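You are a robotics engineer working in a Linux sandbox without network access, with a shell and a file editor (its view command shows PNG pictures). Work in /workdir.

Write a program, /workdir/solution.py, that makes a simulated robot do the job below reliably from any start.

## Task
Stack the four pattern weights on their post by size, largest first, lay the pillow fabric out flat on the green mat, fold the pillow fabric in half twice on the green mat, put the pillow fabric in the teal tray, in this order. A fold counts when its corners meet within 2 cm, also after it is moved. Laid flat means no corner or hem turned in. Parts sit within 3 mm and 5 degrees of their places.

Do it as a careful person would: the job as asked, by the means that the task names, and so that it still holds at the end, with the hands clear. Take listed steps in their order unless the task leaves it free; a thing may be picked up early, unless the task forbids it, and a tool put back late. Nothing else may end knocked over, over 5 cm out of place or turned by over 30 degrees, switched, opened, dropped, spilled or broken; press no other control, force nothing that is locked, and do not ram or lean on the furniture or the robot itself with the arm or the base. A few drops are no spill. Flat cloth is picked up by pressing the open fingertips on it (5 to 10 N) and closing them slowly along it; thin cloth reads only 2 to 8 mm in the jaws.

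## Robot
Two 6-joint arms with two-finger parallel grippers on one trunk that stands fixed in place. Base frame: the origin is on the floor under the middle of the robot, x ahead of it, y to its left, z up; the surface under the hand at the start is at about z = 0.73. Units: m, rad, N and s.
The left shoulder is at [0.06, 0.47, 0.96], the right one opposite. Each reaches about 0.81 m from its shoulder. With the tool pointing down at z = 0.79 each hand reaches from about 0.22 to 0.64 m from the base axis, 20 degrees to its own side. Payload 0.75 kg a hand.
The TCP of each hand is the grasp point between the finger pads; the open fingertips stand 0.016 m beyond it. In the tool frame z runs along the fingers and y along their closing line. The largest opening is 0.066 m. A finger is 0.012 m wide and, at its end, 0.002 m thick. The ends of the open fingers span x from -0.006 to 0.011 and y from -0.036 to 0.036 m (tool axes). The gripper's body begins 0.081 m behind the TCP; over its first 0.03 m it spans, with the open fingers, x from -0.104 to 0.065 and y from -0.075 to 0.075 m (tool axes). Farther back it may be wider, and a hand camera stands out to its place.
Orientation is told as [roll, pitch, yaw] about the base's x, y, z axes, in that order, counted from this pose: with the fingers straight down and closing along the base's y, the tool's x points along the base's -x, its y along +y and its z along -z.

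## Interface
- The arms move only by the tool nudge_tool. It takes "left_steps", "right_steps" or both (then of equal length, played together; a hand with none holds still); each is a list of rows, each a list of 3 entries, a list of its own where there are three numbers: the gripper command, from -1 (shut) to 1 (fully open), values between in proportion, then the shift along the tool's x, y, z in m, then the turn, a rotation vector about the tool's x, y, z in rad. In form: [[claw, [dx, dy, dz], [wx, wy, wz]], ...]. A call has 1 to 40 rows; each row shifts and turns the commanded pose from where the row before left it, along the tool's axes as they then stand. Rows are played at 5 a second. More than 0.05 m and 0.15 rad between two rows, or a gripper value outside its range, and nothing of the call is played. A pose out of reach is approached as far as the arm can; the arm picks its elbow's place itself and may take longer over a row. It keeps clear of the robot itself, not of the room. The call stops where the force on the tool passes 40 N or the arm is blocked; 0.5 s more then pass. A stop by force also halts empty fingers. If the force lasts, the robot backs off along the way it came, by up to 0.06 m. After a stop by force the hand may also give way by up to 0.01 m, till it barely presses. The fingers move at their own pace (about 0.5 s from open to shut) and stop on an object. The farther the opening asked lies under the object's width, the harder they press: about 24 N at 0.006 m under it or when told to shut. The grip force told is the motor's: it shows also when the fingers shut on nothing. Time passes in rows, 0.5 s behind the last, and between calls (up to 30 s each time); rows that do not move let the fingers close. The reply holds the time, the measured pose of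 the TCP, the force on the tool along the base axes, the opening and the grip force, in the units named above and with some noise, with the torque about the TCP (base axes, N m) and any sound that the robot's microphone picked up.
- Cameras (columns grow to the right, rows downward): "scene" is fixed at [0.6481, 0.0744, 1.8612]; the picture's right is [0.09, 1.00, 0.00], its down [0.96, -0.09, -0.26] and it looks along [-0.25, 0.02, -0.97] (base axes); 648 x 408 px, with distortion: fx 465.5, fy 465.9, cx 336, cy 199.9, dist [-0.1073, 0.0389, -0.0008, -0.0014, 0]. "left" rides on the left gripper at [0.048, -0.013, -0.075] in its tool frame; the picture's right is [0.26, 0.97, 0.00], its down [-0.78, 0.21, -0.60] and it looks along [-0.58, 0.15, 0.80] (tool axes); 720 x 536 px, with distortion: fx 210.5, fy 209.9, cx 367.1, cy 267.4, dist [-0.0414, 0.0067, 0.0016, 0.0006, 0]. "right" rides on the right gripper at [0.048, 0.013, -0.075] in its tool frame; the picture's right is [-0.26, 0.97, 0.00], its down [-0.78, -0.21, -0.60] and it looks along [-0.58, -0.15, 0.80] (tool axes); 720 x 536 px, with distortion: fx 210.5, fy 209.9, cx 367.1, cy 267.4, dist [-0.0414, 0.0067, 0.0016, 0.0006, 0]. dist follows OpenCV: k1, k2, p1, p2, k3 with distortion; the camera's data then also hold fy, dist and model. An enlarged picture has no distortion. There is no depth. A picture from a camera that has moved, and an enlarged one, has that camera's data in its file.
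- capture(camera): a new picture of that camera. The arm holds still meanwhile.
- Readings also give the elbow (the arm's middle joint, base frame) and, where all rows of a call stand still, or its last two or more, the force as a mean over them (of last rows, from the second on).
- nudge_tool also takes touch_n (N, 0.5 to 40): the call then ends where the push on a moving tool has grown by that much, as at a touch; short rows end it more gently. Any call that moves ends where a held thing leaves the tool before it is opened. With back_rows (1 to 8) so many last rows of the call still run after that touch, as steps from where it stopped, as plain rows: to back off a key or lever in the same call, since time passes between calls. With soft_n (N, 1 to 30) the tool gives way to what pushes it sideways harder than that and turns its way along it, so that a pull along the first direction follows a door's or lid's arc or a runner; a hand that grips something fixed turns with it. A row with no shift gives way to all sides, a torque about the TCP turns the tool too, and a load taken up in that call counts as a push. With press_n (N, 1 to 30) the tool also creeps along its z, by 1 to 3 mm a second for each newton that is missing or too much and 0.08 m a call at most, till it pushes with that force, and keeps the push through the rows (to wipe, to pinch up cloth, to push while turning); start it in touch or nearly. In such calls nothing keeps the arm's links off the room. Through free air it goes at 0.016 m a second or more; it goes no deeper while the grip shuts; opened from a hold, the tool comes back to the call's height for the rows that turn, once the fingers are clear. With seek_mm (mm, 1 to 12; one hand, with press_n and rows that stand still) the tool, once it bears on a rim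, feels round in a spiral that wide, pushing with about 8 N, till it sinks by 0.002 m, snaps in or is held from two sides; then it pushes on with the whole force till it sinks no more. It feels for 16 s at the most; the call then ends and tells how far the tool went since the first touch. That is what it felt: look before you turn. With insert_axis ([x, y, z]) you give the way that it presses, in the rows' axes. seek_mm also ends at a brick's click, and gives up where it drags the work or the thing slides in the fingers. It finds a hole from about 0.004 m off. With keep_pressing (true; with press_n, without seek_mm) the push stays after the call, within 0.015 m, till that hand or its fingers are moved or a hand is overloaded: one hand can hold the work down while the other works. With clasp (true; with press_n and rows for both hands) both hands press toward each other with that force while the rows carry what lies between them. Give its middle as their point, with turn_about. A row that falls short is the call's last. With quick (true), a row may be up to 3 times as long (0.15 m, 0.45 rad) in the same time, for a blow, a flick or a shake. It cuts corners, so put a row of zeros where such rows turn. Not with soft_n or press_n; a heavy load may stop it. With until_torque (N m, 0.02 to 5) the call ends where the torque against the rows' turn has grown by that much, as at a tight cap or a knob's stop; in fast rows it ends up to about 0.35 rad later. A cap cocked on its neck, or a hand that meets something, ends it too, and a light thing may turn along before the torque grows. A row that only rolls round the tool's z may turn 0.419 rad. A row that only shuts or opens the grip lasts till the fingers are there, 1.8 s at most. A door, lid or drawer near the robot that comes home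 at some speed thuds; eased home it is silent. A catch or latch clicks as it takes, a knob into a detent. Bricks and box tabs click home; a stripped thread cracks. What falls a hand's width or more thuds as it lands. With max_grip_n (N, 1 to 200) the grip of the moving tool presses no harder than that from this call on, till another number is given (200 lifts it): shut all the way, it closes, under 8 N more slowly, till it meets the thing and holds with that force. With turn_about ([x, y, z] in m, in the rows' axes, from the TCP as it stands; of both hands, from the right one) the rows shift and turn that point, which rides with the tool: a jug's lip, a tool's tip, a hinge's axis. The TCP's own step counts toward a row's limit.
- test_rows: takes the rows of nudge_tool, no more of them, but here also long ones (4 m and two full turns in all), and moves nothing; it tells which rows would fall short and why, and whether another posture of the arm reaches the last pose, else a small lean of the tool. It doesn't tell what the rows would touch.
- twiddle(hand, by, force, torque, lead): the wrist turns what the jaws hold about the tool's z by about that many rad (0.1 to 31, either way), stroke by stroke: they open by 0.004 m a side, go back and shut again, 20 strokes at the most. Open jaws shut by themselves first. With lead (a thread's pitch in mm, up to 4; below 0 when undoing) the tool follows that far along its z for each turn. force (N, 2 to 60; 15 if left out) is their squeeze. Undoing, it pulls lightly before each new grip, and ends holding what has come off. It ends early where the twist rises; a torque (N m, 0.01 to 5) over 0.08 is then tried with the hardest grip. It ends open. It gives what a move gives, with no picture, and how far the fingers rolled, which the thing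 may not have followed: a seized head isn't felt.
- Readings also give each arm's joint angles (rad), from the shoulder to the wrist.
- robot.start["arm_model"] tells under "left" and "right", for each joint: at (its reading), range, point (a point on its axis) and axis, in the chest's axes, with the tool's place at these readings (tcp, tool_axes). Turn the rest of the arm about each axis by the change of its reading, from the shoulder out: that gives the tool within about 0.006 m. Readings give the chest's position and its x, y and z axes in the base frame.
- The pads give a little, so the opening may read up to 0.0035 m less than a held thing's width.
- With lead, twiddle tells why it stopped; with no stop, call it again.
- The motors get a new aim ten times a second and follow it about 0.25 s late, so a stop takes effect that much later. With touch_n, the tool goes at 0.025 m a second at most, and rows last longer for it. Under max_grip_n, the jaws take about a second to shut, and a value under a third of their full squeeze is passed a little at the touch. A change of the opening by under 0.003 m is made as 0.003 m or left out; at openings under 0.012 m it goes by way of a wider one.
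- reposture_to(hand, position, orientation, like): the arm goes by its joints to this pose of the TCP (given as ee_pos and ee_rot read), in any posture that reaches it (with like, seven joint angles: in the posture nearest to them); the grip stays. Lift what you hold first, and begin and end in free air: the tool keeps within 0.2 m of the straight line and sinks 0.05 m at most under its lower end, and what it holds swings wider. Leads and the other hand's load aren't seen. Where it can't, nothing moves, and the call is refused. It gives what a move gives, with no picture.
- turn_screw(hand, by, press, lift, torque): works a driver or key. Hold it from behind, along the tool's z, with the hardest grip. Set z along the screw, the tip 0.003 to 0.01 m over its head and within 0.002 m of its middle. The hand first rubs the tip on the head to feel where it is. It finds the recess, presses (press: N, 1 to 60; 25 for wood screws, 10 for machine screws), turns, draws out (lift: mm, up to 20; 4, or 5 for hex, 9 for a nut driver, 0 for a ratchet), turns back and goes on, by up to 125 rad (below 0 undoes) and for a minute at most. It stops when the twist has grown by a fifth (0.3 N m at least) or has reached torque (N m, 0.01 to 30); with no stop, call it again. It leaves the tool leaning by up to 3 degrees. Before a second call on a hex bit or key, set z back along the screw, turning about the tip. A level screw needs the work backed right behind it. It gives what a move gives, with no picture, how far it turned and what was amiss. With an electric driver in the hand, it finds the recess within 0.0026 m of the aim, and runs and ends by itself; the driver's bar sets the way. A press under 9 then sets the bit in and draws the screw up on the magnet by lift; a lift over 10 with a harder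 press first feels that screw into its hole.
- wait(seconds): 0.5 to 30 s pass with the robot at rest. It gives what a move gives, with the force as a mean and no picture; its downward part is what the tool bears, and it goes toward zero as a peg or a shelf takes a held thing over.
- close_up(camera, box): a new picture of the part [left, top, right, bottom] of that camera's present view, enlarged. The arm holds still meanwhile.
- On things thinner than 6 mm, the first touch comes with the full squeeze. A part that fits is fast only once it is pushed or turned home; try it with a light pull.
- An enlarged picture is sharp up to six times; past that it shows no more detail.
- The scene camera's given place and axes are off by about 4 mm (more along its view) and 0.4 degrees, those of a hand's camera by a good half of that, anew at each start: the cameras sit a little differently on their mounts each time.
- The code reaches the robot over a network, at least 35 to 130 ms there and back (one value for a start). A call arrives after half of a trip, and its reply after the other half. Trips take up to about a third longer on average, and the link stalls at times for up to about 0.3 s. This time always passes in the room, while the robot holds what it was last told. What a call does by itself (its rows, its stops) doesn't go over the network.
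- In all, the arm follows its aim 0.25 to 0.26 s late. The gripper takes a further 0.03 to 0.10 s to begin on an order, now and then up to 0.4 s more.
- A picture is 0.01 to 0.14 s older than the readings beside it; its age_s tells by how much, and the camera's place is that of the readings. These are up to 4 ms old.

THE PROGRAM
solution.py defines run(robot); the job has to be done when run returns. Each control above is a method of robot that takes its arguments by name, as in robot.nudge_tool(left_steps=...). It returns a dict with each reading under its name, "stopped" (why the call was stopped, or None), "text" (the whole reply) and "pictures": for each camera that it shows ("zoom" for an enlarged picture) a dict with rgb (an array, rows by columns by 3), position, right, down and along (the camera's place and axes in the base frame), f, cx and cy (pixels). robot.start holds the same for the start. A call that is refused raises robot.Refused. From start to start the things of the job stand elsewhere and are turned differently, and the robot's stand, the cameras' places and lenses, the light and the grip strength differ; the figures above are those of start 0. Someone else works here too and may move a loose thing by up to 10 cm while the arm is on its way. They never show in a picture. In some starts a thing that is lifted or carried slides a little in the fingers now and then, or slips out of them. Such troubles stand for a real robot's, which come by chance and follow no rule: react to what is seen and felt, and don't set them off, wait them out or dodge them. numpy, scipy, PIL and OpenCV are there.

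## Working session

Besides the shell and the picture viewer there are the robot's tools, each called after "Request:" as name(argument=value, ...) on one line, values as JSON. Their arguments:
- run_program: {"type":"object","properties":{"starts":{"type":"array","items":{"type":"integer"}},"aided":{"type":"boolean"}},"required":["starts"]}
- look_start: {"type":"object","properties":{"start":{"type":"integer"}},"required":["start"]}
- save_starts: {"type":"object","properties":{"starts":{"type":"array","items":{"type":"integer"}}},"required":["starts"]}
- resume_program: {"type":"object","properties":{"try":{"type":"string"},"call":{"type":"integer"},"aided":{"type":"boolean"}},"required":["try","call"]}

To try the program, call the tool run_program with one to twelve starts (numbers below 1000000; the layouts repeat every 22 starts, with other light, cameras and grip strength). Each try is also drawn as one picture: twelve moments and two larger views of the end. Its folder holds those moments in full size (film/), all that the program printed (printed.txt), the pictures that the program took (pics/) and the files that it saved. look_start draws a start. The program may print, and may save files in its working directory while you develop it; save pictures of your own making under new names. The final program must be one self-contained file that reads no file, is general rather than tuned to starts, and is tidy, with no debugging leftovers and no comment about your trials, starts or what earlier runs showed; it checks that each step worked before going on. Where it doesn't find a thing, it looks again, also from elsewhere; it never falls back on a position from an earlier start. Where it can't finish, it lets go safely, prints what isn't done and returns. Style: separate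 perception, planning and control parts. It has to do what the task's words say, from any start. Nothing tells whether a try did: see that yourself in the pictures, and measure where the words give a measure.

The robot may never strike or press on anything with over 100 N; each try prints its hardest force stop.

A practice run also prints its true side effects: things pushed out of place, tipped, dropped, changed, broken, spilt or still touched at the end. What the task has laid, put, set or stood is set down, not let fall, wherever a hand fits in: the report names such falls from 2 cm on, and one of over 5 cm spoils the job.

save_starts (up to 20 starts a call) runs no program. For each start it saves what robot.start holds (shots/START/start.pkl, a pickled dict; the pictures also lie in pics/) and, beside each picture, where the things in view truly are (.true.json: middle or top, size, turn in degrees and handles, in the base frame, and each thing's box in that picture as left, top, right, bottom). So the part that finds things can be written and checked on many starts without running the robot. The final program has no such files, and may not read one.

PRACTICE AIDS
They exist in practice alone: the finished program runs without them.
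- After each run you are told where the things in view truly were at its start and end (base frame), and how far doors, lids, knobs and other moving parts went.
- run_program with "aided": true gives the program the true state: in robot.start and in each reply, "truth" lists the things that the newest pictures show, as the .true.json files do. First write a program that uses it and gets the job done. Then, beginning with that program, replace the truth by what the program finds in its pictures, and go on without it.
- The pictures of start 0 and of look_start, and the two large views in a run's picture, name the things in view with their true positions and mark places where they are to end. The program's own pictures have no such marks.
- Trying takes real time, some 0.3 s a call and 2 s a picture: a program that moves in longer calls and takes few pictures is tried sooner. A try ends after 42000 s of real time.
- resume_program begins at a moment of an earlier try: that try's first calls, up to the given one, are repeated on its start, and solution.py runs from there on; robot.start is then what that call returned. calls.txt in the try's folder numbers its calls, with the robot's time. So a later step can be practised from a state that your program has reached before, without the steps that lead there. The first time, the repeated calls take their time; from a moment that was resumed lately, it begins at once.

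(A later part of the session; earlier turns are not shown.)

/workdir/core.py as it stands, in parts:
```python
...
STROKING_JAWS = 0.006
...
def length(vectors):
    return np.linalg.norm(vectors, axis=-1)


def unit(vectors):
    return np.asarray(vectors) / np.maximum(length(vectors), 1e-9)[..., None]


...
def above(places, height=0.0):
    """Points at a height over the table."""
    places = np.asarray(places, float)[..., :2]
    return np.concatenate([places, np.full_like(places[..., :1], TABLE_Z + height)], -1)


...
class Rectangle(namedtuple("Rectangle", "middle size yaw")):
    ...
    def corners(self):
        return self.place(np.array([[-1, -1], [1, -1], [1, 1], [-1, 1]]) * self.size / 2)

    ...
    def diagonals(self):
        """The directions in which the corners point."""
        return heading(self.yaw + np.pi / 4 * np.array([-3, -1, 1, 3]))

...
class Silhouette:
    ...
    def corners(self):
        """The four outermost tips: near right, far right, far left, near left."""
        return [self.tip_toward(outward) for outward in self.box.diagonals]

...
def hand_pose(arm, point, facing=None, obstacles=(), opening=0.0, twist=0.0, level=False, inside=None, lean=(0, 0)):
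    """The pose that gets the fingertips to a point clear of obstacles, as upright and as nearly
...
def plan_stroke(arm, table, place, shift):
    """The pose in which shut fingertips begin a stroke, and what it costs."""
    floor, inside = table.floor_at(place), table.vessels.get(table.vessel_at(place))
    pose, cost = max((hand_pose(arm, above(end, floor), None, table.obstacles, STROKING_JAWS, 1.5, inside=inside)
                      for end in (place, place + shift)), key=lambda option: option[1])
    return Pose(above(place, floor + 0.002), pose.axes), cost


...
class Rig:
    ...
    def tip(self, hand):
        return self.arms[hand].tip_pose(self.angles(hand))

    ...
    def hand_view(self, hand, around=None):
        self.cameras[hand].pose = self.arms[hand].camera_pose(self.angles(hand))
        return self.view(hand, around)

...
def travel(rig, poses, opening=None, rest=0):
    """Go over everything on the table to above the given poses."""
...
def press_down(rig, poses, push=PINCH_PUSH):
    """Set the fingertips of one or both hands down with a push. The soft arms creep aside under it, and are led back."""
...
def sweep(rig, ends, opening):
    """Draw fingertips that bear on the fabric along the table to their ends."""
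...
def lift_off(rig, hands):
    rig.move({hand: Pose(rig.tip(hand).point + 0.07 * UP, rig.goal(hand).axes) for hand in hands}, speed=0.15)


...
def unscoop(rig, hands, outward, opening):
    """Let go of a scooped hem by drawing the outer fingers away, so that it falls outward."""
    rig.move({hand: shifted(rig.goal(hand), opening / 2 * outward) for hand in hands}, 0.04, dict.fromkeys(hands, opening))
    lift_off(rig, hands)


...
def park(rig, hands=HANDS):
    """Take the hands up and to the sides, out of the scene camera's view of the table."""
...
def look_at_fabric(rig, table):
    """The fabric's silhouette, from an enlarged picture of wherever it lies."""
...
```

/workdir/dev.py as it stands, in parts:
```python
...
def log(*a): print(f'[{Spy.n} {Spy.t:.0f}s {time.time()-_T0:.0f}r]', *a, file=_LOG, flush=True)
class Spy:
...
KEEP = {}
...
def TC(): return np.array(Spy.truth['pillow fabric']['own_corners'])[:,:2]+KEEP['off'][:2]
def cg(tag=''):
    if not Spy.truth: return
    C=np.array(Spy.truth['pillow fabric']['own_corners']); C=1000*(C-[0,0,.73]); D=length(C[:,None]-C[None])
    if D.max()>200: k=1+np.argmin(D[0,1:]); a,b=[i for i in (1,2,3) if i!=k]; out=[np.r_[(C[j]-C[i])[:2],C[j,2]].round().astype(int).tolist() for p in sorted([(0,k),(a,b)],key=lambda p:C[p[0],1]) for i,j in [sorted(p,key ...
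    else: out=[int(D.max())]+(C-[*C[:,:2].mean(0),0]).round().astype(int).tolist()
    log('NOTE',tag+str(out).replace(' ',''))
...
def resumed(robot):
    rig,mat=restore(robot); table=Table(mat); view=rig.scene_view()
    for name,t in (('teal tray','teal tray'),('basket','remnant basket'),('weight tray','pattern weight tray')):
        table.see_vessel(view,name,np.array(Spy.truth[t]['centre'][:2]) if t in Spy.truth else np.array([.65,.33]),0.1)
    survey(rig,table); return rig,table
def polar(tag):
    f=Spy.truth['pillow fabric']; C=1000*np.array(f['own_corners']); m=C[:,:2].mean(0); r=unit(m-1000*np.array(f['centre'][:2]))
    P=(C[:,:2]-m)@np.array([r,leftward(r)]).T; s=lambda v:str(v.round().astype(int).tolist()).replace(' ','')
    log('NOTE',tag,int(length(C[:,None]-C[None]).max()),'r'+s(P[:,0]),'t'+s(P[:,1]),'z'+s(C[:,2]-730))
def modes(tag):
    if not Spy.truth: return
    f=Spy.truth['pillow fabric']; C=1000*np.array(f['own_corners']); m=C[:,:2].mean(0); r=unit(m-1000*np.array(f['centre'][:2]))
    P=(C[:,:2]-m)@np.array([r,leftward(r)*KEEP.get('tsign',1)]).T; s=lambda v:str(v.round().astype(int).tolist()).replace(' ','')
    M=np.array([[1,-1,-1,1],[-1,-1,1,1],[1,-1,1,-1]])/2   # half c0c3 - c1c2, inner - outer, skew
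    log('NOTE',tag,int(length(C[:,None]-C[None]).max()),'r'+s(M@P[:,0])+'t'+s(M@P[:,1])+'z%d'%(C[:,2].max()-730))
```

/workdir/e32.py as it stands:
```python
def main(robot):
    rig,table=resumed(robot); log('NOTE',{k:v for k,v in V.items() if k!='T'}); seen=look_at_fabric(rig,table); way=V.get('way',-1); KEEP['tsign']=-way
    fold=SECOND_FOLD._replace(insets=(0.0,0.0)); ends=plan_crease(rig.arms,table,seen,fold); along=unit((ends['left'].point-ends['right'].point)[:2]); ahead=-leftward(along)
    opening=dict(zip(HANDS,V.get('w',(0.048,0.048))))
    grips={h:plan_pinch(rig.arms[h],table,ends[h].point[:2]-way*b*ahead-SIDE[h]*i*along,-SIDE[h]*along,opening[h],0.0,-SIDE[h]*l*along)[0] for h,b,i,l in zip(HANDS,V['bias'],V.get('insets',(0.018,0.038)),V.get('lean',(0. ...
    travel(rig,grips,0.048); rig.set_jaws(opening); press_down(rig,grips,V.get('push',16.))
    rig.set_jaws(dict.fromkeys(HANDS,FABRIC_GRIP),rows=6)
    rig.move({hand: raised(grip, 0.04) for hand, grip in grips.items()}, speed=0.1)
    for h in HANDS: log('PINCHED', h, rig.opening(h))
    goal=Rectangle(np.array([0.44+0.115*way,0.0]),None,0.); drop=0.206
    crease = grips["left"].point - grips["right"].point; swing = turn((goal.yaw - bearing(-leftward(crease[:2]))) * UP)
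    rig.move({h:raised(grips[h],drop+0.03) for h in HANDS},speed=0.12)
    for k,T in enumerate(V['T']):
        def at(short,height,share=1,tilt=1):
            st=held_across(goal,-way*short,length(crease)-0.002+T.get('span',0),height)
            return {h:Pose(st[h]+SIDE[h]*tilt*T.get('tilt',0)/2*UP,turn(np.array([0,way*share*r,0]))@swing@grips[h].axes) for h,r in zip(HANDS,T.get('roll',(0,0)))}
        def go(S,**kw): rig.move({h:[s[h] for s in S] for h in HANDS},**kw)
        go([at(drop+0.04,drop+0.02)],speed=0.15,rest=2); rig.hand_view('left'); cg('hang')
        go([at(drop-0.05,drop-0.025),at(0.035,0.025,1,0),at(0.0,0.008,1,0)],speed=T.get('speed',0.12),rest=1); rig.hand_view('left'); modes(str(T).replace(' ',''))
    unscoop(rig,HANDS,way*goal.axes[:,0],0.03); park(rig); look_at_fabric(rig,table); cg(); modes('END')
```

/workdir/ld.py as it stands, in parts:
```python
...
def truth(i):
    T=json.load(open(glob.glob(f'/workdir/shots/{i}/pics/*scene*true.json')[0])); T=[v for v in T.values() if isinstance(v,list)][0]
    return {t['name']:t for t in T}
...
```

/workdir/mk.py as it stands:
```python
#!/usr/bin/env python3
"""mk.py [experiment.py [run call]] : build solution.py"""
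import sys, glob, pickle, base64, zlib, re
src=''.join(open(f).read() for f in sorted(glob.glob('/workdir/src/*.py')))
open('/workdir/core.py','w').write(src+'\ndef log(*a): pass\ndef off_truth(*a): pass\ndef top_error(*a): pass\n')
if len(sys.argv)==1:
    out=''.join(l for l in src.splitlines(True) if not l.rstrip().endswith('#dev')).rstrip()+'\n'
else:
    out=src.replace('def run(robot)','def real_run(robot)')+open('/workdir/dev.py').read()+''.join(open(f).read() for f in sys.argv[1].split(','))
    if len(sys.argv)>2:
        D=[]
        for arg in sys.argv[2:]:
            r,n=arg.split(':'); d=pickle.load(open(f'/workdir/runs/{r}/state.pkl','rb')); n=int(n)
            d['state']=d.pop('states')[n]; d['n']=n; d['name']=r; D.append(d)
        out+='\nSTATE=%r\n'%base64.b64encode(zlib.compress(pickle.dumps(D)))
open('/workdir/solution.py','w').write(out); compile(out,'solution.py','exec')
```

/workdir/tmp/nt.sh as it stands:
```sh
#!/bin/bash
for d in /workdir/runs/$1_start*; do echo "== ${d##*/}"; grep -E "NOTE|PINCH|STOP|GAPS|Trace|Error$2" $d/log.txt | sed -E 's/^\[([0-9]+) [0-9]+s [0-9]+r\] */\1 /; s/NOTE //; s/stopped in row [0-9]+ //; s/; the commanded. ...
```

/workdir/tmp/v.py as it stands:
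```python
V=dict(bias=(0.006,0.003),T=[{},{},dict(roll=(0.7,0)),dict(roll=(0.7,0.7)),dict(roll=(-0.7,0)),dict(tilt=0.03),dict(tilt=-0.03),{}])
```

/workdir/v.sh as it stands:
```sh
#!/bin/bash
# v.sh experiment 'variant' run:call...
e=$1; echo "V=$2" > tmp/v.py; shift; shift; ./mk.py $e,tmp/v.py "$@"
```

```bash
cd /workdir; cat src/60_calib.py src/65_weights.py src/75_fabric.py
```

```text
# ============================================================================= job

def park(rig, hands=HANDS):
    """Take the hands up and to the sides, out of the scene camera's view of the table."""
    for _ in range(3):
        paths = {}
        for hand in hands:
            arm, now = rig.arms[hand], rig.goal(hand)
            facing = heading(-SIDE[hand] * 1.2)
            end = Pose(above(arm.shoulder[:2] + 0.27 * facing, 0.27), hand_axes(facing))
            halfway = blend(now, end, 0.3)
            paths[hand] = [Pose(np.r_[halfway.point[:2], max(halfway.point[2], TABLE_Z + 0.18)], halfway.axes), end]
        if rig.move(paths, speed=0.23):
            return
    raise StepFailed("an arm is held up")


def calibrate(rig):
    """Find the mat, and correct the scene camera and both arms against its grid."""
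    park(rig)
    where(rig)  #dev
    mat = find_mat(rig.scene_view())
    if mat is None:
        raise StepFailed("the green mat is not to be seen")
    for _ in range(3):
        view = rig.scene_view(above(mat.grown(0.02).corners))
        pose = camera_pose_on_mat(view, mat)
        if pose is not None:
            pose = match_mat_outline(view, mat, pose)
            log('scene', mat, pose.point - rig.scene.pose.point, np.degrees(turn_vector(pose.axes @ rig.scene.pose.axes.T)))  #dev
            rig.scene.pose = pose
            break
    # Forward and sideways place, height, the hand's turn away from the arm's line, and its lean.
    stations = [(0.42, 0.16, 0.26, 0.2, 0.2), (0.35, 0.13, 0.06, 0.7, 0.0), (0.45, 0.13, 0.05, 1.3, 0.3),
                (0.55, 0.15, 0.10, 0.6, 0.6), (0.58, 0.24, 0.13, -0.3, 0.25), (0.50, 0.34, 0.14, -1.1, 0.0),
                (0.36, 0.34, 0.13, -1.0, 0.0), (0.33, 0.20, 0.10, -0.4, 0.3), (0.44, 0.16, 0.05, -0.9, 0.5),
                (0.36, 0.16, 0.14, 0.0, 0.1)]
    for x, y, height, twist, lean in stations:
        goals = {}
        for hand, arm in rig.arms.items():
            place = np.array([x, SIDE[hand] * y])
            outward = arm.outward(place)
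            facing = heading(bearing(outward) + SIDE[hand] * twist)
            goals[hand] = Pose(above(place, height), hand_axes(facing, lean, outward))
        rig.move(goals, rest=1)
        for h in HANDS: log('lag', h, 1000 * (rig.angles(h) - rig.aim[h]), 1000 * rig.lead[h], rig.aim[h])  #dev
        for hand, arm in rig.arms.items():
            view = rig.hand_view(hand)
            pose = camera_pose_on_mat(view, mat, far_off=not arm.sightings)
            log(hand, pose and ((1000 * (pose.point - view.pose.point)).round(1), np.degrees(turn_vector(pose.axes @ view.pose.axes.T)).round(2)))  #dev
            if pose is not None:
                arm.calibrate(rig.angles(hand), pose)
    if min(len(arm.sightings) for arm in rig.arms.values()) < 4:
        raise StepFailed("the hands' cameras cannot make out the mat's grid")
    KEEP['mat'] = tuple(mat); KEEP['off'] = np.r_[mat.middle - Spy.truth['green mat']['top'][:2], 0] if Spy.truth else np.zeros(3)  #dev
    return mat


def survey(rig, table):
    """Find the post, the trays and the basket, or see where they have got to."""
    for _ in range(3):
        view = rig.scene_view()
        table.see_post(view)
        guesses = {name: (vessel.outline.middle, 0.12) for name, vessel in table.vessels.items()}
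        if len(guesses) < len(VESSELS):
            fabric = fabric_extent(view)
            guesses = {"teal tray": (teal_patch(view), 0.08), "basket": (fabric and fabric.middle, 0.08),
                       "weight tray": (table.post, 0.35)}
        for name, (near, spread) in guesses.items():
            if near is not None:
                table.see_vessel(view, name, near, spread)
        if table.post is not None and len(table.vessels) == len(VESSELS):
            return
    raise StepFailed("the post, the trays and the basket are not all to be seen")


def seek_weight(rig, table, diameter):
    """Find a weight with the scene camera: first in its tray, then in ever wider rings around it."""
    park(rig, ["right"])
    survey(rig, table)
    tray = table.vessels["weight tray"].outline
    for near in [tray.middle] + [tray.middle + radius * heading(angle) for radius in (0.2, 0.4)
                                 for angle in np.arange(-1.6, 1.7, 0.16 / radius)]:
        view = rig.scene_view(above(Rectangle(near, np.full(2, 0.3), 0.0).corners))
        if diameter in [size for size in WEIGHT_DIAMETERS if size <= diameter and table.see_weight(view, size, near, 0.14)]:
            return
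    raise StepFailed("a pattern weight is not to be seen")


def take_weight(rig, table, diameter):
    """Grip a weight after a close look at it; tells the pose of the grip, or None if there was none."""
    arm, opening = rig.arms["right"], min(diameter + 0.014, FULL_OPENING)
    for _ in range(3):
        expected, pose = table.weights[diameter], plan_weight_grasp(arm, table, diameter, opening)
        travel(rig, {"right": pose}, opening)
        rig.move({"right": raised(pose, 0.075)}, rest=1)
        view = rig.hand_view("right")
        if not table.see_weight(view, diameter, expected, 0.12):
            return None
        if length(table.weights[diameter] - expected) < 0.012:
            break
    pose = plan_weight_grasp(arm, table, diameter, opening)
    rig.steer("right", raised(pose, 0.02), 0.15)
    where(rig, 'right')  #dev
    rig.steer("right", pose)
    where(rig, 'right'); log('grasp', pose.point)  #dev
    rig.set_jaws({"right": 0.0})
    where(rig, 'right')  #dev
    rig.move({"right": raised(pose, 0.02)}, speed=0.05)
    if abs(rig.opening("right") - diameter + 0.001) > 0.004:
        let_go(rig, ["right"], opening)
        return None
    return pose


def sight_post(rig, table, diameter):
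    """From beside the post, see where it stands and how the weight sits in the hand.

    Tells the way from the weight's hole to the fingertips; None if either is not to be seen."""
    arm = rig.arms["right"]
    for _ in range(3):
        aside = leftward(arm.outward(table.post))
        aside *= np.copysign(0.105, (rig.goal("right").point[:2] - table.post) @ aside)
        travel(rig, {"right": Pose(above(table.post + aside), plan_threading(arm, table.post))}, rest=1)
        view, tip = rig.hand_view("right"), rig.tip("right").point
        hole, score = max((find_weight(view, diameter, tip, 0.02, tip[2] - TABLE_Z - under, 0.0003)
                           for under in WEIGHT_UNDER_TIPS + np.arange(-0.002, 0.0071, 0.001)), key=lambda fit: fit[1])
        log('hole', hole - tip[:2], score, off_truth(diameter, hole), [round(find_weight(view, diameter, tip, 0.02, tip[2] - TABLE_Z - u, 0.0003)[1], 2) for u in np.arange(0.001, 0.009, 0.001)], tip[2])  #dev
        if not rig.holds("right") or score < 0.4:
            return None
        expected, seen = table.post, find_post(view, table.post, 0.13)
        if seen is None:
            park(rig, ["right"])
            survey(rig, table)
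            continue
        table.post = seen
        if length(seen - expected) < 0.012:
            return tip[:2] - hole
    return None


def thread_weight(rig, table, diameter, seat):
    """Slide the held weight down the post to its seat; False if it does not go on."""
    offset = sight_post(rig, table, diameter)
    if offset is None:
        return False
    pose = Pose(above(table.post + offset, WEIGHT_UNDER_TIPS), rig.goal("right").axes)

    def lower_to(height, speed=0.05):
        rig.steer("right", raised(pose, height), speed)
        log('lower', (1000 * (rig.tip('right').point - raised(pose, height).point)).round(1), rig.reading['right_wrist_force'])  #dev
        return rig.holds("right") and rig.tip("right").point[2] - raised(pose, height).point[2] < 0.0035

    lower_to(POST_HEIGHT + 0.022, 0.15)
    for gap in (0.013, 0.007, 0.003):
        lower_to(POST_HEIGHT + gap)
    if not all(lower_to(height) for height in np.linspace(POST_HEIGHT - 0.006, seat + 0.001, 4)):
        return False
    seen = find_post(rig.hand_view("right"), table.post, 0.02, least_score=0.2)
    return seen is not None and length(seen - table.post) < 0.008


def is_stacked(rig, table, diameter, seat):
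    """Look down on the post for a weight at its seat."""
    travel(rig, {"right": Pose(above(table.post), plan_threading(rig.arms["right"], table.post))}, FULL_OPENING, rest=1)
    view = rig.hand_view("right")
    post = find_post(view, table.post, 0.13)
    if post is None:
        return False
    table.post = post
    middle, score = find_disc(view, post, 0.01, [diameter], seat + WEIGHT_THICKNESS, 0.0005)
    log('NOTE', f'stack {1000 * length(middle - post):.1f} {score:.2f}')  #dev
    return score > 0.5 and length(middle - post) < 0.003


def stack_weight(rig, table, diameter, seat):
    opening = min(diameter + 0.012, FULL_OPENING)
    for attempt in range(6):
        if attempt or diameter not in table.weights:
            seek_weight(rig, table, diameter)
        grasp = take_weight(rig, table, diameter)
        if grasp is None:
            continue
        if not thread_weight(rig, table, diameter, seat) and rig.holds("right"):
            log('NOTE back')  #dev
            travel(rig, {"right": grasp})
            rig.move({"right": raised(grasp, 0.002)}, speed=0.1)
        let_go(rig, ["right"], opening)
        if is_stacked(rig, table, diameter, seat):
            return
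    raise StepFailed("a pattern weight does not go on the post")


def stack_weights(rig, table):
    for level, diameter in enumerate(WEIGHT_DIAMETERS):
        stack_weight(rig, table, diameter, POST_BASE_HEIGHT + level * WEIGHT_THICKNESS)


def look_at_fabric(rig, table):
    """The fabric's silhouette, from an enlarged picture of wherever it lies."""
    for _ in range(3):
        extent = fabric_extent(rig.scene_view())
        if extent is not None:
            top = TopView(rig.scene_view(above(extent.grown(0.05).corners)), extent.middle,
                          length(extent.size) / 2 + 0.05, 0.001, table.floor_at(extent.middle) + 0.003)
            for patch in fabric_patches(top):
                fab(); log('   seen', round(top.area(patch), 4), Silhouette(top, patch).box)  #dev
                return Silhouette(top, patch)
    raise Mishap("the fabric is not to be seen")


def take_tip(rig, table, hand, tip, bite, later):
    """Pinch a tip of the fabric after a close look at it; its middle line is to run in another direction later.

    Tells the grip."""
    arm, swing = rig.arms[hand], wrapped(bearing(later) - bearing(tip.inward))
    pose, cost = plan_bite(arm, table, tip, bite, swing)
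    if cost > 10:
        raise Mishap("a tip of the fabric is out of reach")
    if not travel(rig, {hand: pose}, bite.opening):
        raise Mishap("a hand was stopped on its way")
    if table.vessel_at(tip.place) == "basket":
        return gather(rig, hand, pose)
    tip, _ = tip_near(rig.hand_view(hand), tip)
    closer, cost = plan_bite(arm, table, tip, bite, swing)
    log('closer', (1000 * (closer.point - pose.point)).round(), round(cost, 2))  #dev
    return grip_on(tip, pinch(rig, hand, closer if cost < 10 else pose))


def span_of(rig):
    return float(length(rig.goal("left").point - rig.goal("right").point))


def hang_from(rig, hand, place):
    """Lift the fabric clear of everything by one hand, and bring it over a place."""
    arm, start = rig.arms[hand], rig.goal(hand)
    rig.move({hand: [reaching(arm, np.maximum(start.point, above(start.point, 0.15)), facing_of(start)),
                     reaching(arm, above(arm.within(start.point, 0.58), 0.56)),
                     reaching(arm, above(arm.within(place, 0.7), 0.55))]}, speed=0.24, rest=2)


def trail(rig, hand, stations):
    """Trail the fabric from the other hand's side across the mat; stations tell the way gone and the height."""
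    hang_from(rig, hand, np.array([0.42, -0.15 * SIDE[hand]]))
    first = rig.goal(hand).point[:2]
    rig.move({hand: [reaching(rig.arms[hand], above(first + (0.0, SIDE[hand] * way), height)) for way, height in stations]})


def set_down(rig, table):
    """Lay whatever fabric the hands hold on the mat, and let go of it."""
    hands = [hand for hand in HANDS if rig.jaws[hand] <= FABRIC_GRIP]
    if len(hands) == 2:
        stations = [held_across(table.mat, -0.05, np.clip(span_of(rig), 0.22, 0.34), height) for height in (0.2, 0.02)]
        rig.move(plan_carry(rig.arms, table, {hand: facing_of(rig.goal(hand)) for hand in HANDS}, stations))
    elif hands:
        park(rig, [OTHER[hands[0]]])
        trail(rig, hands[0], [(0.0, 0.42), (0.3, 0.1), (0.32, 0.02)])
    if hands:
        let_go(rig, hands, 0.05)


def hold_out(rig, table, spot, grips, way, stations):
    """Carry the held edge of the fabric through stations, as it is to be laid down going ahead (1) or back (-1)."""
    ahead, across = spot.axes.T
    facings = {hand: heading(bearing(-way * ahead - SIDE[hand] * across) + grips[hand].skew) for hand in HANDS}
    carry(rig, table, facings, [held_across(spot, *station) for station in stations], 0.15, rest=2)
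    fab()  #dev


def sight_hanging_tip(rig, hand, twist):
    """Turn the hanging fabric, bring its lowest tip to the height of a level hand, and find it; None if it is gone."""
    arm, holder = rig.arms[hand], rig.arms[OTHER[hand]]
    top = rig.goal(OTHER[hand]).point
    region = Rectangle(top[:2], np.full(2, 0.22), bearing(arm.outward(top)))
    rig.move({hand: side_pose(arm, above(top, 0.28), 0.2)}, jaws={hand: FULL_OPENING})
    tip = hanging_tip([rig.hand_view(hand)], region._replace(size=region.size * [0, 1]), (0.01, 0.42))
    if tip is None:
        return None
    rise = min(TABLE_Z + 0.15 - tip.point[2], TABLE_Z + 0.63 - top[2])
    height = tip.point[2] + rise - TABLE_Z
    facing = heading(bearing(holder.outward(top)) + twist)
    rig.move({OTHER[hand]: reaching(holder, top + rise * UP, facing)}, rest=2)
    views = []
    for aside in (-0.13, 0.22, 0.03):
        rig.move({hand: side_pose(arm, above(top, height + 0.05), 0.15, SIDE[hand] * aside)}, rest=1)
        views.append(rig.hand_view(hand, np.concatenate([above(region.grown(-0.03).corners, height + way)
                                                         for way in (-0.05, 0.04)])))
    return hanging_tip(views, region, (max(height - 0.06, 0.08), height + 0.05))


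def take_hanging_corner(rig, hand):
    """Take the lowest corner of the fabric that hangs from the other hand, once it is turned edgeways
    to the jaws. Tells the way from grip to grip."""
    arm, holder, twist = rig.arms[hand], OTHER[hand], 0.0
    clear = side_pose(arm, above(rig.goal(holder).point, 0.28), 0.2)
    rig.swing(hand, clear)
    for tolerance in (0.55, 0.55, 0.7, 0.9, 1.6, 1.6):
        tip = sight_hanging_tip(rig, hand, twist)
        log('NOTE tip', tip_error(rig, hand, tip and tip.point))  #dev
        if tip is None:
            break
        askew = wrapped(2 * (tip.plane - bearing(arm.outward(tip.point)))) / 2
        log('NOTE', round(np.degrees(askew)))  #dev
        twist = wrapped(2 * (twist - askew)) / 2 if abs(twist - askew) > 2.2 else twist - askew
        if abs(askew) > tolerance:
            continue
        grip = tip.point + HANGING_GRIP.offset[0] * UP
        rig.move({hand: [side_pose(arm, grip, back) for back in (0.09, 0.03)]})
        rig.hand_view(hand)  #dev
        rig.steer(hand, side_pose(arm, grip, -0.016))
        rig.set_jaws({hand: AIR_GRIP}, rows=3)
        log('PINCHED', hand, rig.opening(hand))  #dev
        if rig.opening(hand) > AIR_GRIP + 0.0003:
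            chord, grip = span_of(rig), grip + 0.05 * UP
            aslant = grip + (chord - 0.04) * unit([0, SIDE[holder], 1])
            rig.move({hand: side_pose(arm, grip), holder: reaching(rig.arms[holder], aslant, facing_of(rig.goal(holder)))})
            rig.swing(hand, side_pose(arm, grip + 0.02 * UP, lean=0.4))
            return chord
        rig.set_jaws({hand: FULL_OPENING})
        rig.move({hand: side_pose(arm, grip, 0.12)})
    rig.swing(hand, side_pose(arm, clear.point, lean=0.3))
    raise Mishap("no corner of the fabric hangs free")


def trail_next_corner(rig, table, spot, hand, chord):
    """Trail the fabric away from the robot, and let go with the hand that has no corner.

    Tells the corner for that hand to take, or None."""
    keeper, span = OTHER[hand], np.clip(chord - 0.012, 0.24, 0.44)
    grips = {keeper: HANGING_GRIP, hand: Grip(None, bearing(facing_of(rig.goal(hand))) + SIDE[hand] * np.pi / 2)}
    lane = Rectangle(np.array([0.3, spot.middle[1] / 2]), None, 0.0)
    hold_out(rig, table, lane, grips, 0, [(0.12, span - 0.01, 0.4), (0.0, span, 0.4)])
    hold_out(rig, table, lane, grips, 0, [(0.0, span, 0.37), (0.31, span, 0.09)])
    loosed = above(rig.goal(hand).point, 0.04)
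    carry(rig, table, {hand: facing_of(rig.goal(hand))}, [{hand: loosed}])
    let_go(rig, [hand], 0.04)
    park(rig, [hand])
    return next_corner(rig.arms[hand], table, look_at_fabric(rig, table), hem_bite(hand, -1), rig.goal(keeper).point, loosed)


def unfurl(rig, table, spot, hand):
    """Open out the fabric that a hand holds by any point. The other hand takes the corner that hangs lowest,
    and the first one then takes the next corner. Till that gives them a long hem, they go on by turns."""
    for _ in range(4):
        if Spy.t > KEEP.get('limit', 1e9): raise StepFailed('time')  #dev
        hang_from(rig, hand, np.array([0.44, 0.03 * SIDE[hand]]))
        corner = trail_next_corner(rig, table, spot, hand, take_hanging_corner(rig, OTHER[hand]))
        if corner is None:
            log('NOTE no corner', held_corners(rig))  #dev
            hand = OTHER[hand]
            continue
        log('NOTE', held_corners(rig), which_corner(corner))  #dev
        grip = take_tip(rig, table, hand, corner, hem_bite(hand, -1), np.array([1.0, -SIDE[hand]]))
        seen = lay_out(rig, table, spot, {hand: grip, OTHER[hand]: HANGING_GRIP}, -1, HEM_SPAN + 0.015)
        if seen.is_spread():
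            return
        if seen.depth(rig.goal(hand).point) < -0.09:
            hand = OTHER[hand]
        let_go(rig, [OTHER[hand]], 0.04)
        park(rig, [OTHER[hand]])
    raise Mishap("the fabric shows no long hem")


def trail_out(rig, table, spot, grips, way, stations):
    """Hang the fabric up by the long hem in the hands and lower it through stations."""
    carry(rig, table, {hand: facing_of(rig.goal(hand)) for hand in HANDS},
          [{hand: above(rig.goal(hand).point, 0.14) for hand in HANDS}])
    hold_out(rig, table, spot, grips, way, [(0.0, stations[0][1] - 0.005, 0.38), stations[0]])
    hold_out(rig, table, spot, grips, way, stations[1:])


def lay_out(rig, table, spot, grips, way, span=HEM_SPAN):
    """Lay the fabric on its spot by the long hem in the hands, going ahead (1) or back (-1), and let go
    if it has spread. Tells its silhouette before that."""
    trail_out(rig, table, spot, grips, way, [(way * (0.14 - short), span, height) for short, height in landing(0.3, 0.024)])
    seen = look_at_fabric(rig, table)
    log('NOTE dis', round(1000 * seen.disorder(-way)), *map(which_corner, seen.hem(-way).values()))  #dev
    if seen.is_spread():
        unpinch(rig, table, grips, hem_corners(*spot.corners[list(Silhouette.HEMS[way])], way))
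    return seen


def take_hem(rig, table, spot, seen, way):
    """Take the far (1) or the near (-1) hem by both its ends; tells the grips."""
    ahead, across = spot.axes.T
    grips = {}
    for hand, corner in seen.hem(way).items():
        grips[hand] = take_tip(rig, table, hand, corner, hem_bite(hand, way), -way * ahead - SIDE[hand] * across)
        if len(grips) == 1:
            rig.move({hand: shifted(rig.goal(hand), -0.03 * SIDE[hand] * across)})
    log('grips', grips)  #dev
    return grips


def spread_out(rig, table, tried):
    """Get the fabric to lie flat on the mat, from whatever state it is in; tells its silhouette."""
    way, stretched = 1, []
    for _ in range(14):
        park(rig)
        survey(rig, table)
        seen, spot = look_at_fabric(rig, table), plan_spot(table)
        on_mat = table.mat.depth(seen.rim).min() > -0.003
        gaps(); log('NOTE', ''.join('xo'[int(o)] for o in seen.open_corners()), round(1000 * seen.deepest_dent()), round(1000 * table.mat.depth(seen.rim).min()))  #dev
        if on_mat and seen.is_flat():
            return seen
        if Spy.t > KEEP.get('limit', 1e9): raise StepFailed('time')  #dev
        slack = [line for line in (*seen.HEMS.values(), *seen.DIAGONALS) if line not in stretched
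                 and seen.shortfall(line) > 0.012 and seen.open_corners()[list(line)].all()]
        if seen.is_spread() and slack:
            stretched.append(max(slack, key=seen.shortfall))
            log('NOTE stretch', *stretched[-1])  #dev
            stroke(rig, table, plan_stretch(seen, stretched[-1]))
            continue
        stretched = []
        if seen.is_spread():
            way = min((-1, 1), key=lambda option: seen.disorder(option) + 0.005 * (option == way))
            log('NOTE relay', way)  #dev
            if not lay_out(rig, table, spot, take_hem(rig, table, spot, seen, way), way).is_spread():
                raise Mishap("a corner has slipped out")
        else:
            hand, tip = plan_heap_grip(rig.arms, table, seen, tried)
            tried.append(tip.place)
            take_tip(rig, table, hand, tip, HEAP_BITE, tip.inward)
            unfurl(rig, table, spot, hand)
    raise Mishap("the fabric does not lie flat")
```

```bash
cd /workdir; grep -h GAPS runs/031*/log.txt runs/04*/log.txt | awk '{print $5,$6,$7,$8,$9,$10}' | tr -d '[],' | awk '$1>415 && $3>415 && $2>295 && $4>295' | sort | uniq | head -50; for n in 043 044 045 046 047 048; do tmp/nt.sh $n; done
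```

```text
417 311 436 301 541 509
418 311 434 305 542 509
423 302 437 310 533 523
424 308 435 298 544 508
426 306 436 304 545 510
431 305 426 299 542 506
431 311 440 310 542 527
432 310 437 308 544 522
433 309 437 310 541 527
434 308 436 309 539 528
434 308 437 310 538 530
434 308 439 309 541 528
434 311 437 308 540 529
435 305 439 310 539 530
435 307 427 299 543 510
435 313 438 308 543 529
436 312 435 302 544 521
== 043_start8
112 GAPS [424, 308, 435, 298, 544, 508]|125 GAPS [434, 308, 437, 310, 538, 530]|125 GAPS [434, 308, 437, 310, 538, 530]|132 Pl0.0023|133 Pr0.0023|135 hang[[-25,-9,14],[-1,13,9]]|137 down[[1,-13,3],[3,10,1]]|142 F1[[1,-14,2],[3,10,1]]|153 SW[[-13,-3,2],[11,0,1]]|161 STOP (left hand): LT|162 Pl0.0023|163 Pr0.0021|167 STOP (right hand): LT|168 hang[179,[110,63,1],[23,178,5],[41,169,14]]|172 down[[-87,-86,3],[-6,21,2]]|177 F2[[-88,-87,3],[-7,21,2]]|184 STOP (left hand): LT|185 Pl0.0023|189 rim[[-147,119,1],[6,243,19]]|191 in[[153,-125,7],[2,260,29]]|197 END[[152,-125,7],[5,-263,19]]|
== 044_start8
155 {'insets': (0.009, 0.038), 'stop': 1}|164 STOP (left hand): LT|165 Pl0.0023|166 Pr0.0023|170 hang[45,[43,9,9],[24,3,11],[35,15,31]]|172 down[28,[-25,-2,1],[-22,-12,2],[-27,-8,5]]|177 F2[27,[-25,-2,1],[-21,-13,2],[-26,-9,5]]|
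== 045_start8
155 {'insets': (0.018, 0.038)}|165 Pl0.0023|166 Pr0.0023|168 hang[45,[-37,-6,9],[-42,17,15],[-4,1,22]]|170 down[20,[-20,-2,1],[-15,10,2],[-18,-10,2]]|175 F2[20,[-20,-1,1],[-15,10,2],[-17,-10,3]]|188 SW2[23,[2,-22,1],[-7,-19,2],[13,-20,3]]|194 Pl0.0087|197 rim[28,[1,19,5],[3,12,13],[-19,12,18]]|199 in[28,[21,-2,7],[23,-3,9],[21,-18,13]]|204 END[34,[25,-6,6],[26,-7,8],[25,-23,11]]|
== 046_start8
155 {'insets': (0.013, 0.038), 'stop': 1, 'regrip': 0.022, 'push': 11}|163 Pl0.0087 0.009|171 Pl0.0035|172 Pr0.0023|174 hang[35,[-16,2,9],[7,7,35],[13,4,9],[-5,-12,9]]|176 down[32,[-16,5,6],[16,3,1],[14,2,1],[-13,-11,4]]|181 F2[32,[-16,4,5],[16,4,1],[14,2,1],[-13,-10,2]]|
== 047_start8
155 {'insets': (0.031, 0.042), 'stop': 1, 'push': 21, 'drop': 0.194, 'G': {'PLEAT_WIDTH': 0.066}}|165 Pl0.0032|166 Pr0.0035|168 hang[31,[-1,0,1],[-2,9,29],[5,-4,1],[-1,-5,3]]|170 down[54,[-16,-1,4],[36,16,2],[-10,-7,1],[-10,-8,1]]|175 F2[54,[-16,0,3],[36,16,2],[-10,-8,1],[-11,-8,1]]|
== 048_start8
155 {'insets': (0.018, 0.038), 'stop': 1, 'way': -1, 'drop': 0.206}|165 STOP (right hand): LT|166 Pl0.0023|167 Pr0.0025|171 hang[58,[-28,7,22],[28,-5,34],[20,-6,11],[-20,5,38]]|173 STOP (left hand): LT|174 down[30,[-4,6,1],[-1,-6,4],[17,-2,3],[-13,3,8]]|181 F2[29,[-2,6,2],[-2,-6,5],[16,-2,3],[-12,4,9]]|
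```

```bash
cd /workdir; cat e31.py; cat src/35_reach.py | sed -n 1,70p; cat tmp/t3.py
```

```text
def polar(tag):
    f=Spy.truth['pillow fabric']; C=1000*np.array(f['own_corners']); m=C[:,:2].mean(0); r=unit(m-1000*np.array(f['centre'][:2]))
    P=(C[:,:2]-m)@np.array([r,leftward(r)]).T; s=lambda v:str(v.round().astype(int).tolist()).replace(' ','')
    log('NOTE',tag,int(length(C[:,None]-C[None]).max()),'r'+s(P[:,0]),'t'+s(P[:,1]),'z'+s(C[:,2]-730))
def main(robot):
    rig,table=resumed(robot); log('NOTE',V); seen=look_at_fabric(rig,table); polar('')
    hand=V['hand']; m=TC().mean(0); out=max(seen.box.diagonals,key=lambda d:d@(m-seen.middle)); arm=rig.arms[hand]
    facing=out*np.copysign(1,out@arm.outward(m))
    pose,cost=plan_pinch(arm,table,m-V['d']*out,facing,0.066,0.0); log('NOTE cost',round(cost,2))
    travel(rig,{hand:pose},0.066); press_down(rig,{hand:pose},12.); rig.hand_view(hand); polar('on')
    for w in V['w']:
        rig.set_jaws({hand:w},rows=6); rig.hand_view(hand); polar(f'w{w}')
        rig.set_jaws({hand:0.066},rows=5); rig.hand_view(hand); polar('open')
    lift_off(rig,[hand]); park(rig); look_at_fabric(rig,table); polar('END')
def hand_shape(opening):
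    """Points on the outside of a hand, from the point between its fingertips, in tool axes."""
    halves = [(0.005 + 0.38 * back, opening / 2 + 0.002 + 0.42 * back, back) for back in np.linspace(0, 0.063, 8)]
    halves += [(0.022, 0.076, 0.09), (0.022, 0.05, 0.09), (0.0, 0.076, 0.09), (0.035, 0.035, 0.19)]
    points = [(a * x, b * y, -back) for x, y, back in halves for a, b in product((-1, 1), repeat=2)]
    camera_and_mount = [(0.04, 0.089), (0.06, 0.089), (-0.075, 0.122), (-0.105, 0.11), (-0.118, 0.135)]
    return np.array(points + [(x, y, -back) for x, back in camera_and_mount for y in (-0.024, 0, 0.024)])


def clearance(obstacles, points, inside=None):
    """How far points lie from the nearest obstacle; the one given as `inside` is hollow."""
    least = np.full(points.shape[:-1], 1.0)
    for obstacle in obstacles:
        aside = obstacle.outline.depth(points) * (1 if obstacle is inside else -1)
        least = np.minimum(least, np.maximum(aside, points[..., 2] - TABLE_Z - obstacle.height))
    return least


def hand_pose(arm, point, facing=None, obstacles=(), opening=0.0, twist=0.0, level=False, inside=None, lean=(0, 0)):
    """The pose that gets the fingertips to a point clear of obstacles, as upright and as nearly
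    facing a given way as can be; also what that costs, which is over 10 if it cannot be done.

    twist: how far the hand may be turned from that way.  level: both fingertips at one height.
    lean: the way that the fingers had best point, as long as their angle from upright."""
    outward = arm.outward(point)
    wanted = bearing(outward if facing is None else facing)
    leans = np.arange(-0.6, 1.5, 0.06)
    turns, ahead, aside = (part.ravel() for part in np.meshgrid(
        np.linspace(-twist, twist, 1 + 2 * int(twist / 0.1)), leans, [0.0] if level else np.linspace(-0.48, 0.48, 9)))
    toward = heading(wanted + turns) if level else outward[None]
    toward = toward * np.where(toward @ outward < 0, -1, 1)[:, None]
    tilts = ahead[:, None] * toward[:, ::-1] * [1, -1] + aside[:, None] * toward
    axes = (Rotation.from_rotvec(np.c_[tilts, np.zeros(len(tilts))])
            * Rotation.from_rotvec((wanted + turns)[:, None] * UP)).as_matrix() @ TOOL_DOWN
    shape = hand_shape(opening)
    body = point + shape @ axes.transpose(0, 2, 1)
    over_table = (body[..., 2] - TABLE_Z)[:, shape[:, 2] < -0.05].min(1)
    gap = np.minimum(clearance(obstacles, body, inside).min(1), over_table)
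    short = arm.overreach(point, axes)
    cost = (turns ** 2 + length(tilts + leftward(lean)) ** 2 + 6000 * np.maximum(0.018 - gap, 0) ** 2
            + 10 * (gap < 0) + (short > 0) * (20 + 1000 * short))
    best = np.argmin(cost)
    return Pose(np.asarray(point, float), axes[best]), cost[best]


def reaching(arm, point, facing=None):
    """An easy pose in free air."""
    return hand_pose(arm, point, facing)[0]


def side_pose(arm, point, back=0.0, aside=0.0, lean=1.4):
    """A nearly level hand in line with its arm, some way back from a point and swung aside about the shoulder."""
    outward = heading(bearing(arm.outward(point)) + aside)
    place = arm.shoulder[:2] + (length(point[:2] - arm.shoulder[:2]) - back) * outward
    return Pose(np.r_[place, point[2]], hand_axes(outward, lean))


def facing_of(pose):
    """The way that a hand would face if it were stood upright."""
    return unit(leftward(-pose.axes[:2, 1]) - pose.axes[:2, 0])


def shifted(pose, shift):
    return Pose(pose.point + np.r_[shift, 0], pose.axes)


def raised(pose, height):
    return Pose(pose.point + height * UP, pose.axes)


import sys; sys.path.insert(0,'/workdir')
from ld import *
# t3.py NNN cols width start:first-last ...  (zoom top views only)
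ims=[];lab=[]; w=int(sys.argv[3]); reach=float(os.environ.get('R',0.3))
for a in sys.argv[4:]:
    s,rg=a.split(':'); a,b=map(int,rg.split('-')); r=f'{sys.argv[1]}_start{s}'; mat=Rectangle(*state(r)['keep']['mat'])
    for v in views(r):
        if v.kind=='scene_view' and v.focal[0]>560 and a<=v.n<=b:
            t=TopView(v,mat.middle,reach,2*reach/w); im=t.rgb.copy(); f=v.truth.get('pillow fabric')
            if f:
                off=mat.middle-v.truth['green mat']['top'][:2]
                for k,c in enumerate(f['own_corners']):
                    c=np.array(c)+np.r_[off,0]; p=hit_level(v.pose.point,(c-v.pose.point)[None])[0]
                    q=tuple(int(x) for x in ((p-t.origin)/t.step)[::-1]); cv2.circle(im,q,3,(0,0,255),-1); cv2.putText(im,f'{k}:{1000*(c[2]-.73):.0f}',(q[0]+4,q[1]),0,0.45,(0,255,255),1,cv2.LINE_AA)
            ims.append(im[int(w*.1):int(w*.9)]); lab.append(f'{s}:{v.n}')
sheet(ims,int(sys.argv[2]),labels=lab)
```

```bash
cd /workdir; cat > e34.py <<'E'
def main(robot):
    rig,table=resumed(robot); log('NOTE',V); seen=look_at_fabric(rig,table); polar('')
    m=TC().mean(0); k=int(np.argmax(seen.box.diagonals@(m-seen.middle))); o,c=seen.box.corners[k],seen.box.corners[k-2]; out=unit(o-c)
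    hold=plan_stroke(rig.arms['right'],table,c+0.035*seen.box.diagonals[k],np.zeros(2))[0]
    hold=hand_pose(rig.arms['right'],hold.point,None,table.obstacles,STROKING_JAWS,0.5,lean=0.4*out)[0]
    travel(rig,{'right':hold},STROKING_JAWS); press_down(rig,{'right':hold},22.); polar('hold')
    for inside,shift,push in V['S']:
        pose=plan_stroke(rig.arms['left'],table,m-inside*out,shift*out)[0]
        travel(rig,{'left':pose},STROKING_JAWS); press_down(rig,{'left':pose},push); rig.hand_view('left'); polar('on')
        sweep(rig,{'left':pose.point[:2]+shift*out},STROKING_JAWS); rig.hand_view('left'); polar('swept')
        lift_off(rig,['left']); rig.hand_view('left'); polar('off')
    lift_off(rig,['right']); park(rig); look_at_fabric(rig,table); polar('END')
E
./v.sh e34.py 'dict(S=[(0.06,0.02,9.),(0.05,0.025,7.)])' 048_start8:181
```

```text
(no output)
```

Request:
resume_program(try="048_start8", call=181, aided=true)

```text
start 8: the program ran to its end; ended at 279 s after 37 calls; force stops 0; side effects: none; picture: runs/056_start8/film.png
truly, at the start (base frame, m): weight post middle [0.56, -0.364, 0.772], turned -36.0 degrees; large pattern weight middle [0.422, -0.431, 0.744], turned -90.0 degrees; medium pattern weight middle [0.329, -0.364, 0.744], turned -90.0 degrees; small pattern weight middle [0.329, -0.442, 0.744], turned -90.0 degrees; tiny pattern weight middle [0.407, -0.353, 0.744], turned -172.0 degrees; pillow fabric middle [0.647, 0.311, 0.753], its own corners [[0.718, 0.412, 0.745], [0.546, 0.39, 0.739], [0.56, 0.217, 0.739], [0.761, 0.244, 0.747]], 28% lying open; green mat top [0.475, -0.025, 0.73], turned 90.0 degrees; fabric tray top [0.398, 0.363, 0.734], turned -87.0 degrees; pattern weight tray middle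 [0.375, -0.401, 0.736], turned -90.0 degrees
truly, at the end (base frame, m): weight post middle [0.56, -0.364, 0.772], turned -36.0 degrees; large pattern weight middle [0.422, -0.431, 0.744], turned -90.0 degrees; medium pattern weight middle [0.329, -0.364, 0.744], turned -90.0 degrees; small pattern weight middle [0.329, -0.442, 0.744], turned -90.0 degrees; tiny pattern weight middle [0.407, -0.353, 0.744], turned -172.0 degrees; pillow fabric middle [0.424, -0.005, 0.736], its own corners [[0.522, 0.083, 0.735], [0.517, 0.075, 0.736], [0.54, 0.075, 0.734], [0.509, 0.081, 0.736]], 26% lying open; green mat top [0.475, -0.025, 0.73], turned 90.0 degrees; fabric tray top [0.398, 0.363, 0.734], turned -87.0 degrees; teal tray middle [0.398, 0.363, 0.75], turned -87.0 degrees; pattern weight tray middle [0.375, -0.401, 0.736], turned -90.0 degrees
```

```bash
cd /workdir; tmp/nt.sh 056; R=0.16 python3 tmp/hv.py 056 4 8:181-260
```

```text
== 056_start8
183 {'S': [(0.06, 0.02, 9.0), (0.05, 0.025, 7.0)]}|185  29 r[2,-6,11,-7] t[5,-4,-12,10] z[2,5,3,9]|191 hold 28 r[2,-6,10,-7] t[6,-3,-12,10] z[4,6,4,9]|198 on 29 r[3,-6,12,-9] t[5,-2,-12,9] z[6,8,8,10]|202 swept 29 r[3,-4,10,-9] t[7,-3,-13,9] z[10,12,17,13]|204 off 29 r[2,-6,11,-7] t[5,-2,-13,10] z[3,4,3,5]|208 on 30 r[2,-6,11,-8] t[6,-2,-14,9] z[9,10,11,11]|212 swept 33 r[2,-4,10,-9] t[8,-4,-16,12] z[12,20,15,13]|214 off 31 r[3,-6,12,-8] t[4,0,-15,10] z[4,5,4,5]|218 END 31 r[3,-6,11,-8] t[3,1,-14,10] z[5,6,4,6]|
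```

View /workdir/tmp/a.png

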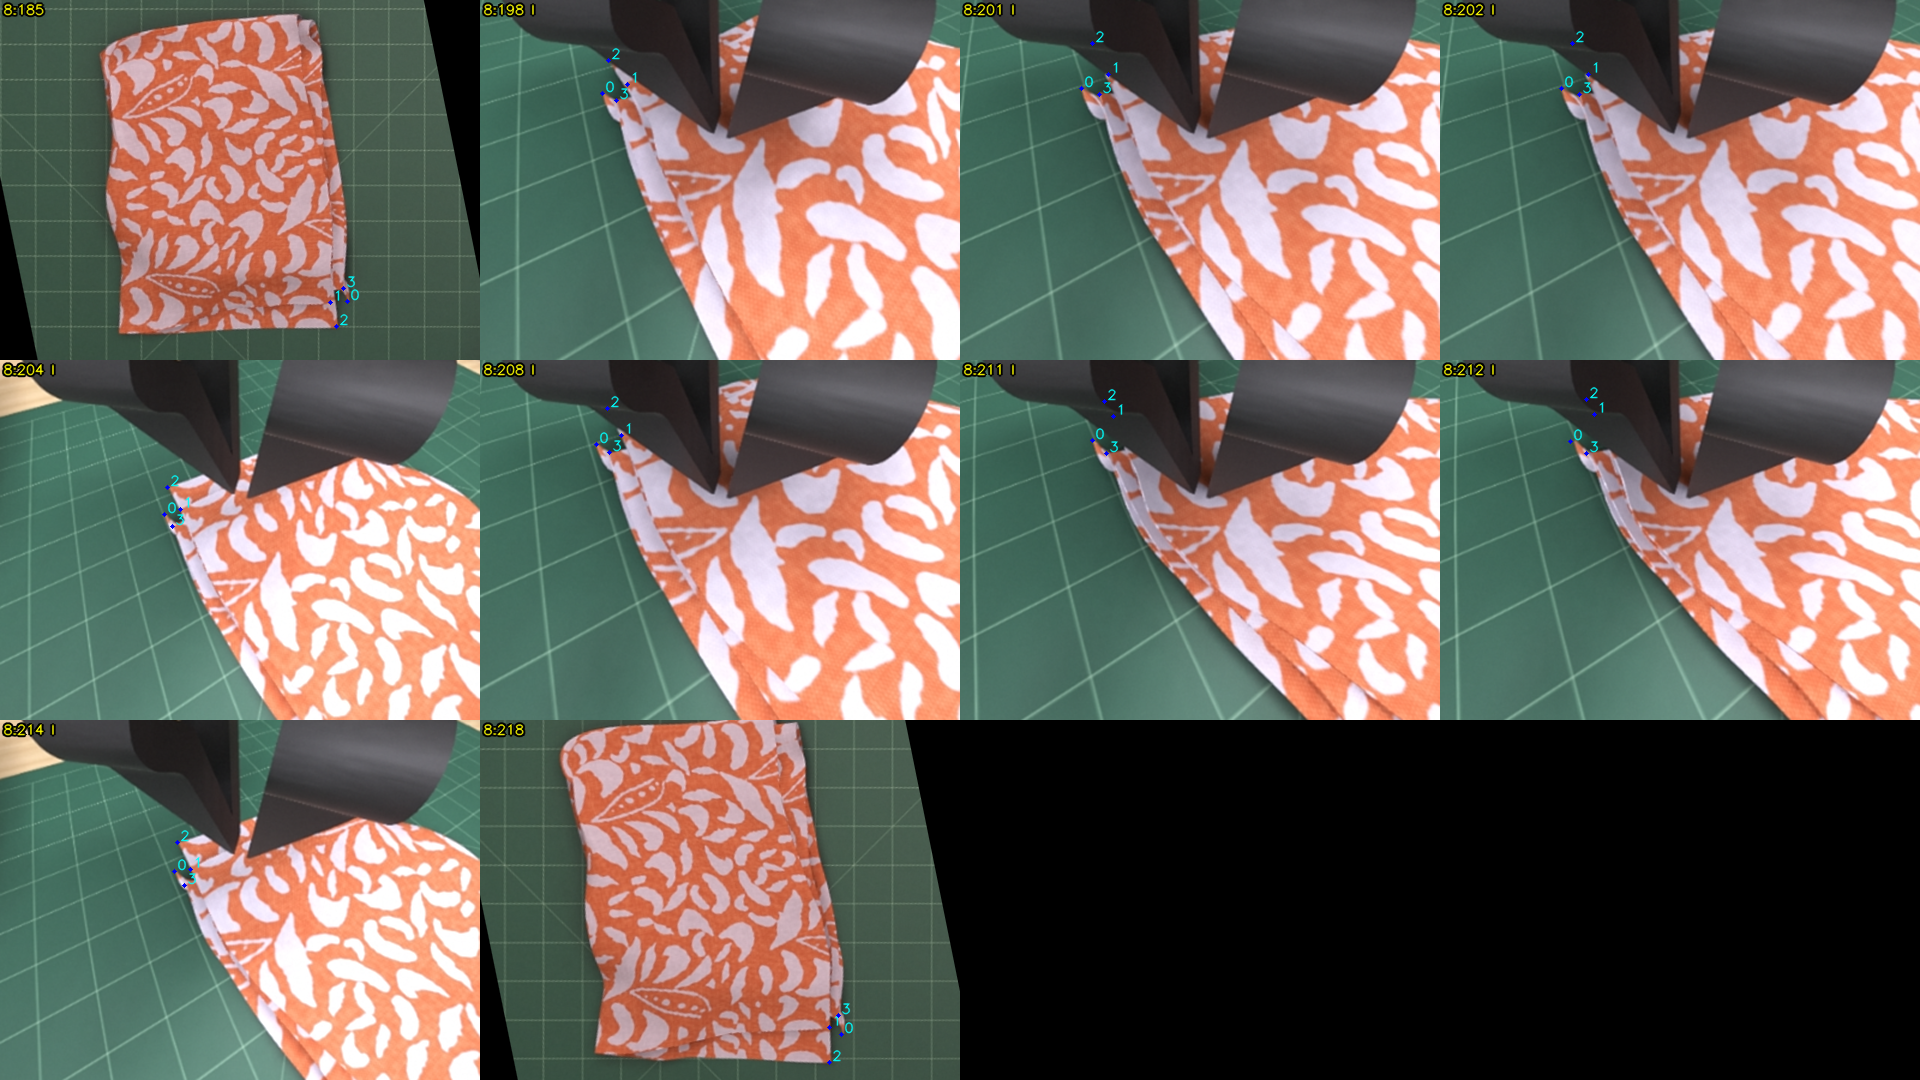

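```bash
cd /workdir; python3 - <<'E'
s=open('e32.py').read()
a=s.index("        go([at(drop+0.04,drop+0.02)]"); b=s.index("    unscoop(")
s=s[:a]+'''        P=T['P']; go([at(*P[0])],speed=0.2,rest=2); rig.hand_view('left'); rel(rig,way,'H')
        for seg in P[1:]:
            go([at(*p) for p in seg],speed=T.get('speed',0.12),rest=1); rig.hand_view('left'); rel(rig,way,'')
'''+s[b:]
s='''def rel(rig,way,tag):
    C=1000*(np.array(Spy.truth['pillow fabric']['own_corners'])+KEEP['off']-above(rig.tip('left').point))[[0,3,2,1]]; s=lambda v:str(v.round().astype(int).tolist()).replace(' ','')
    log('NOTE',tag,int(length(C[:,None]-C[None]).max()),'x'+s(-way*C[:,0])+'y'+s(C[:,1])+'z'+s(C[:,2]))
'''+s.replace("cg(); modes('END')","cg()")
open('e35.py','w').write(s)
E
./v.sh e35.py 'dict(bias=(0.003,0.003),way=-1,T=[dict(P=[(0.34,0.23),[(0.32,0.205),(0.24,0.185)],[(0.13,0.08)],[(0.08,0.02)],[(0.,0.008)]]),dict(P=[(0.34,0.23),[(0.32,0.205),(0.24,0.185),(0.13,0.08),(0.08,0.02),(0.,0.008)]],speed=0.23),dict(P=[(0.34,0.23),[(0.32,0.2),(0.16,0.17)],[(0.03,0.03),(0.,0.008)]])])' 043_start8:153
```

```text
(no output)
```

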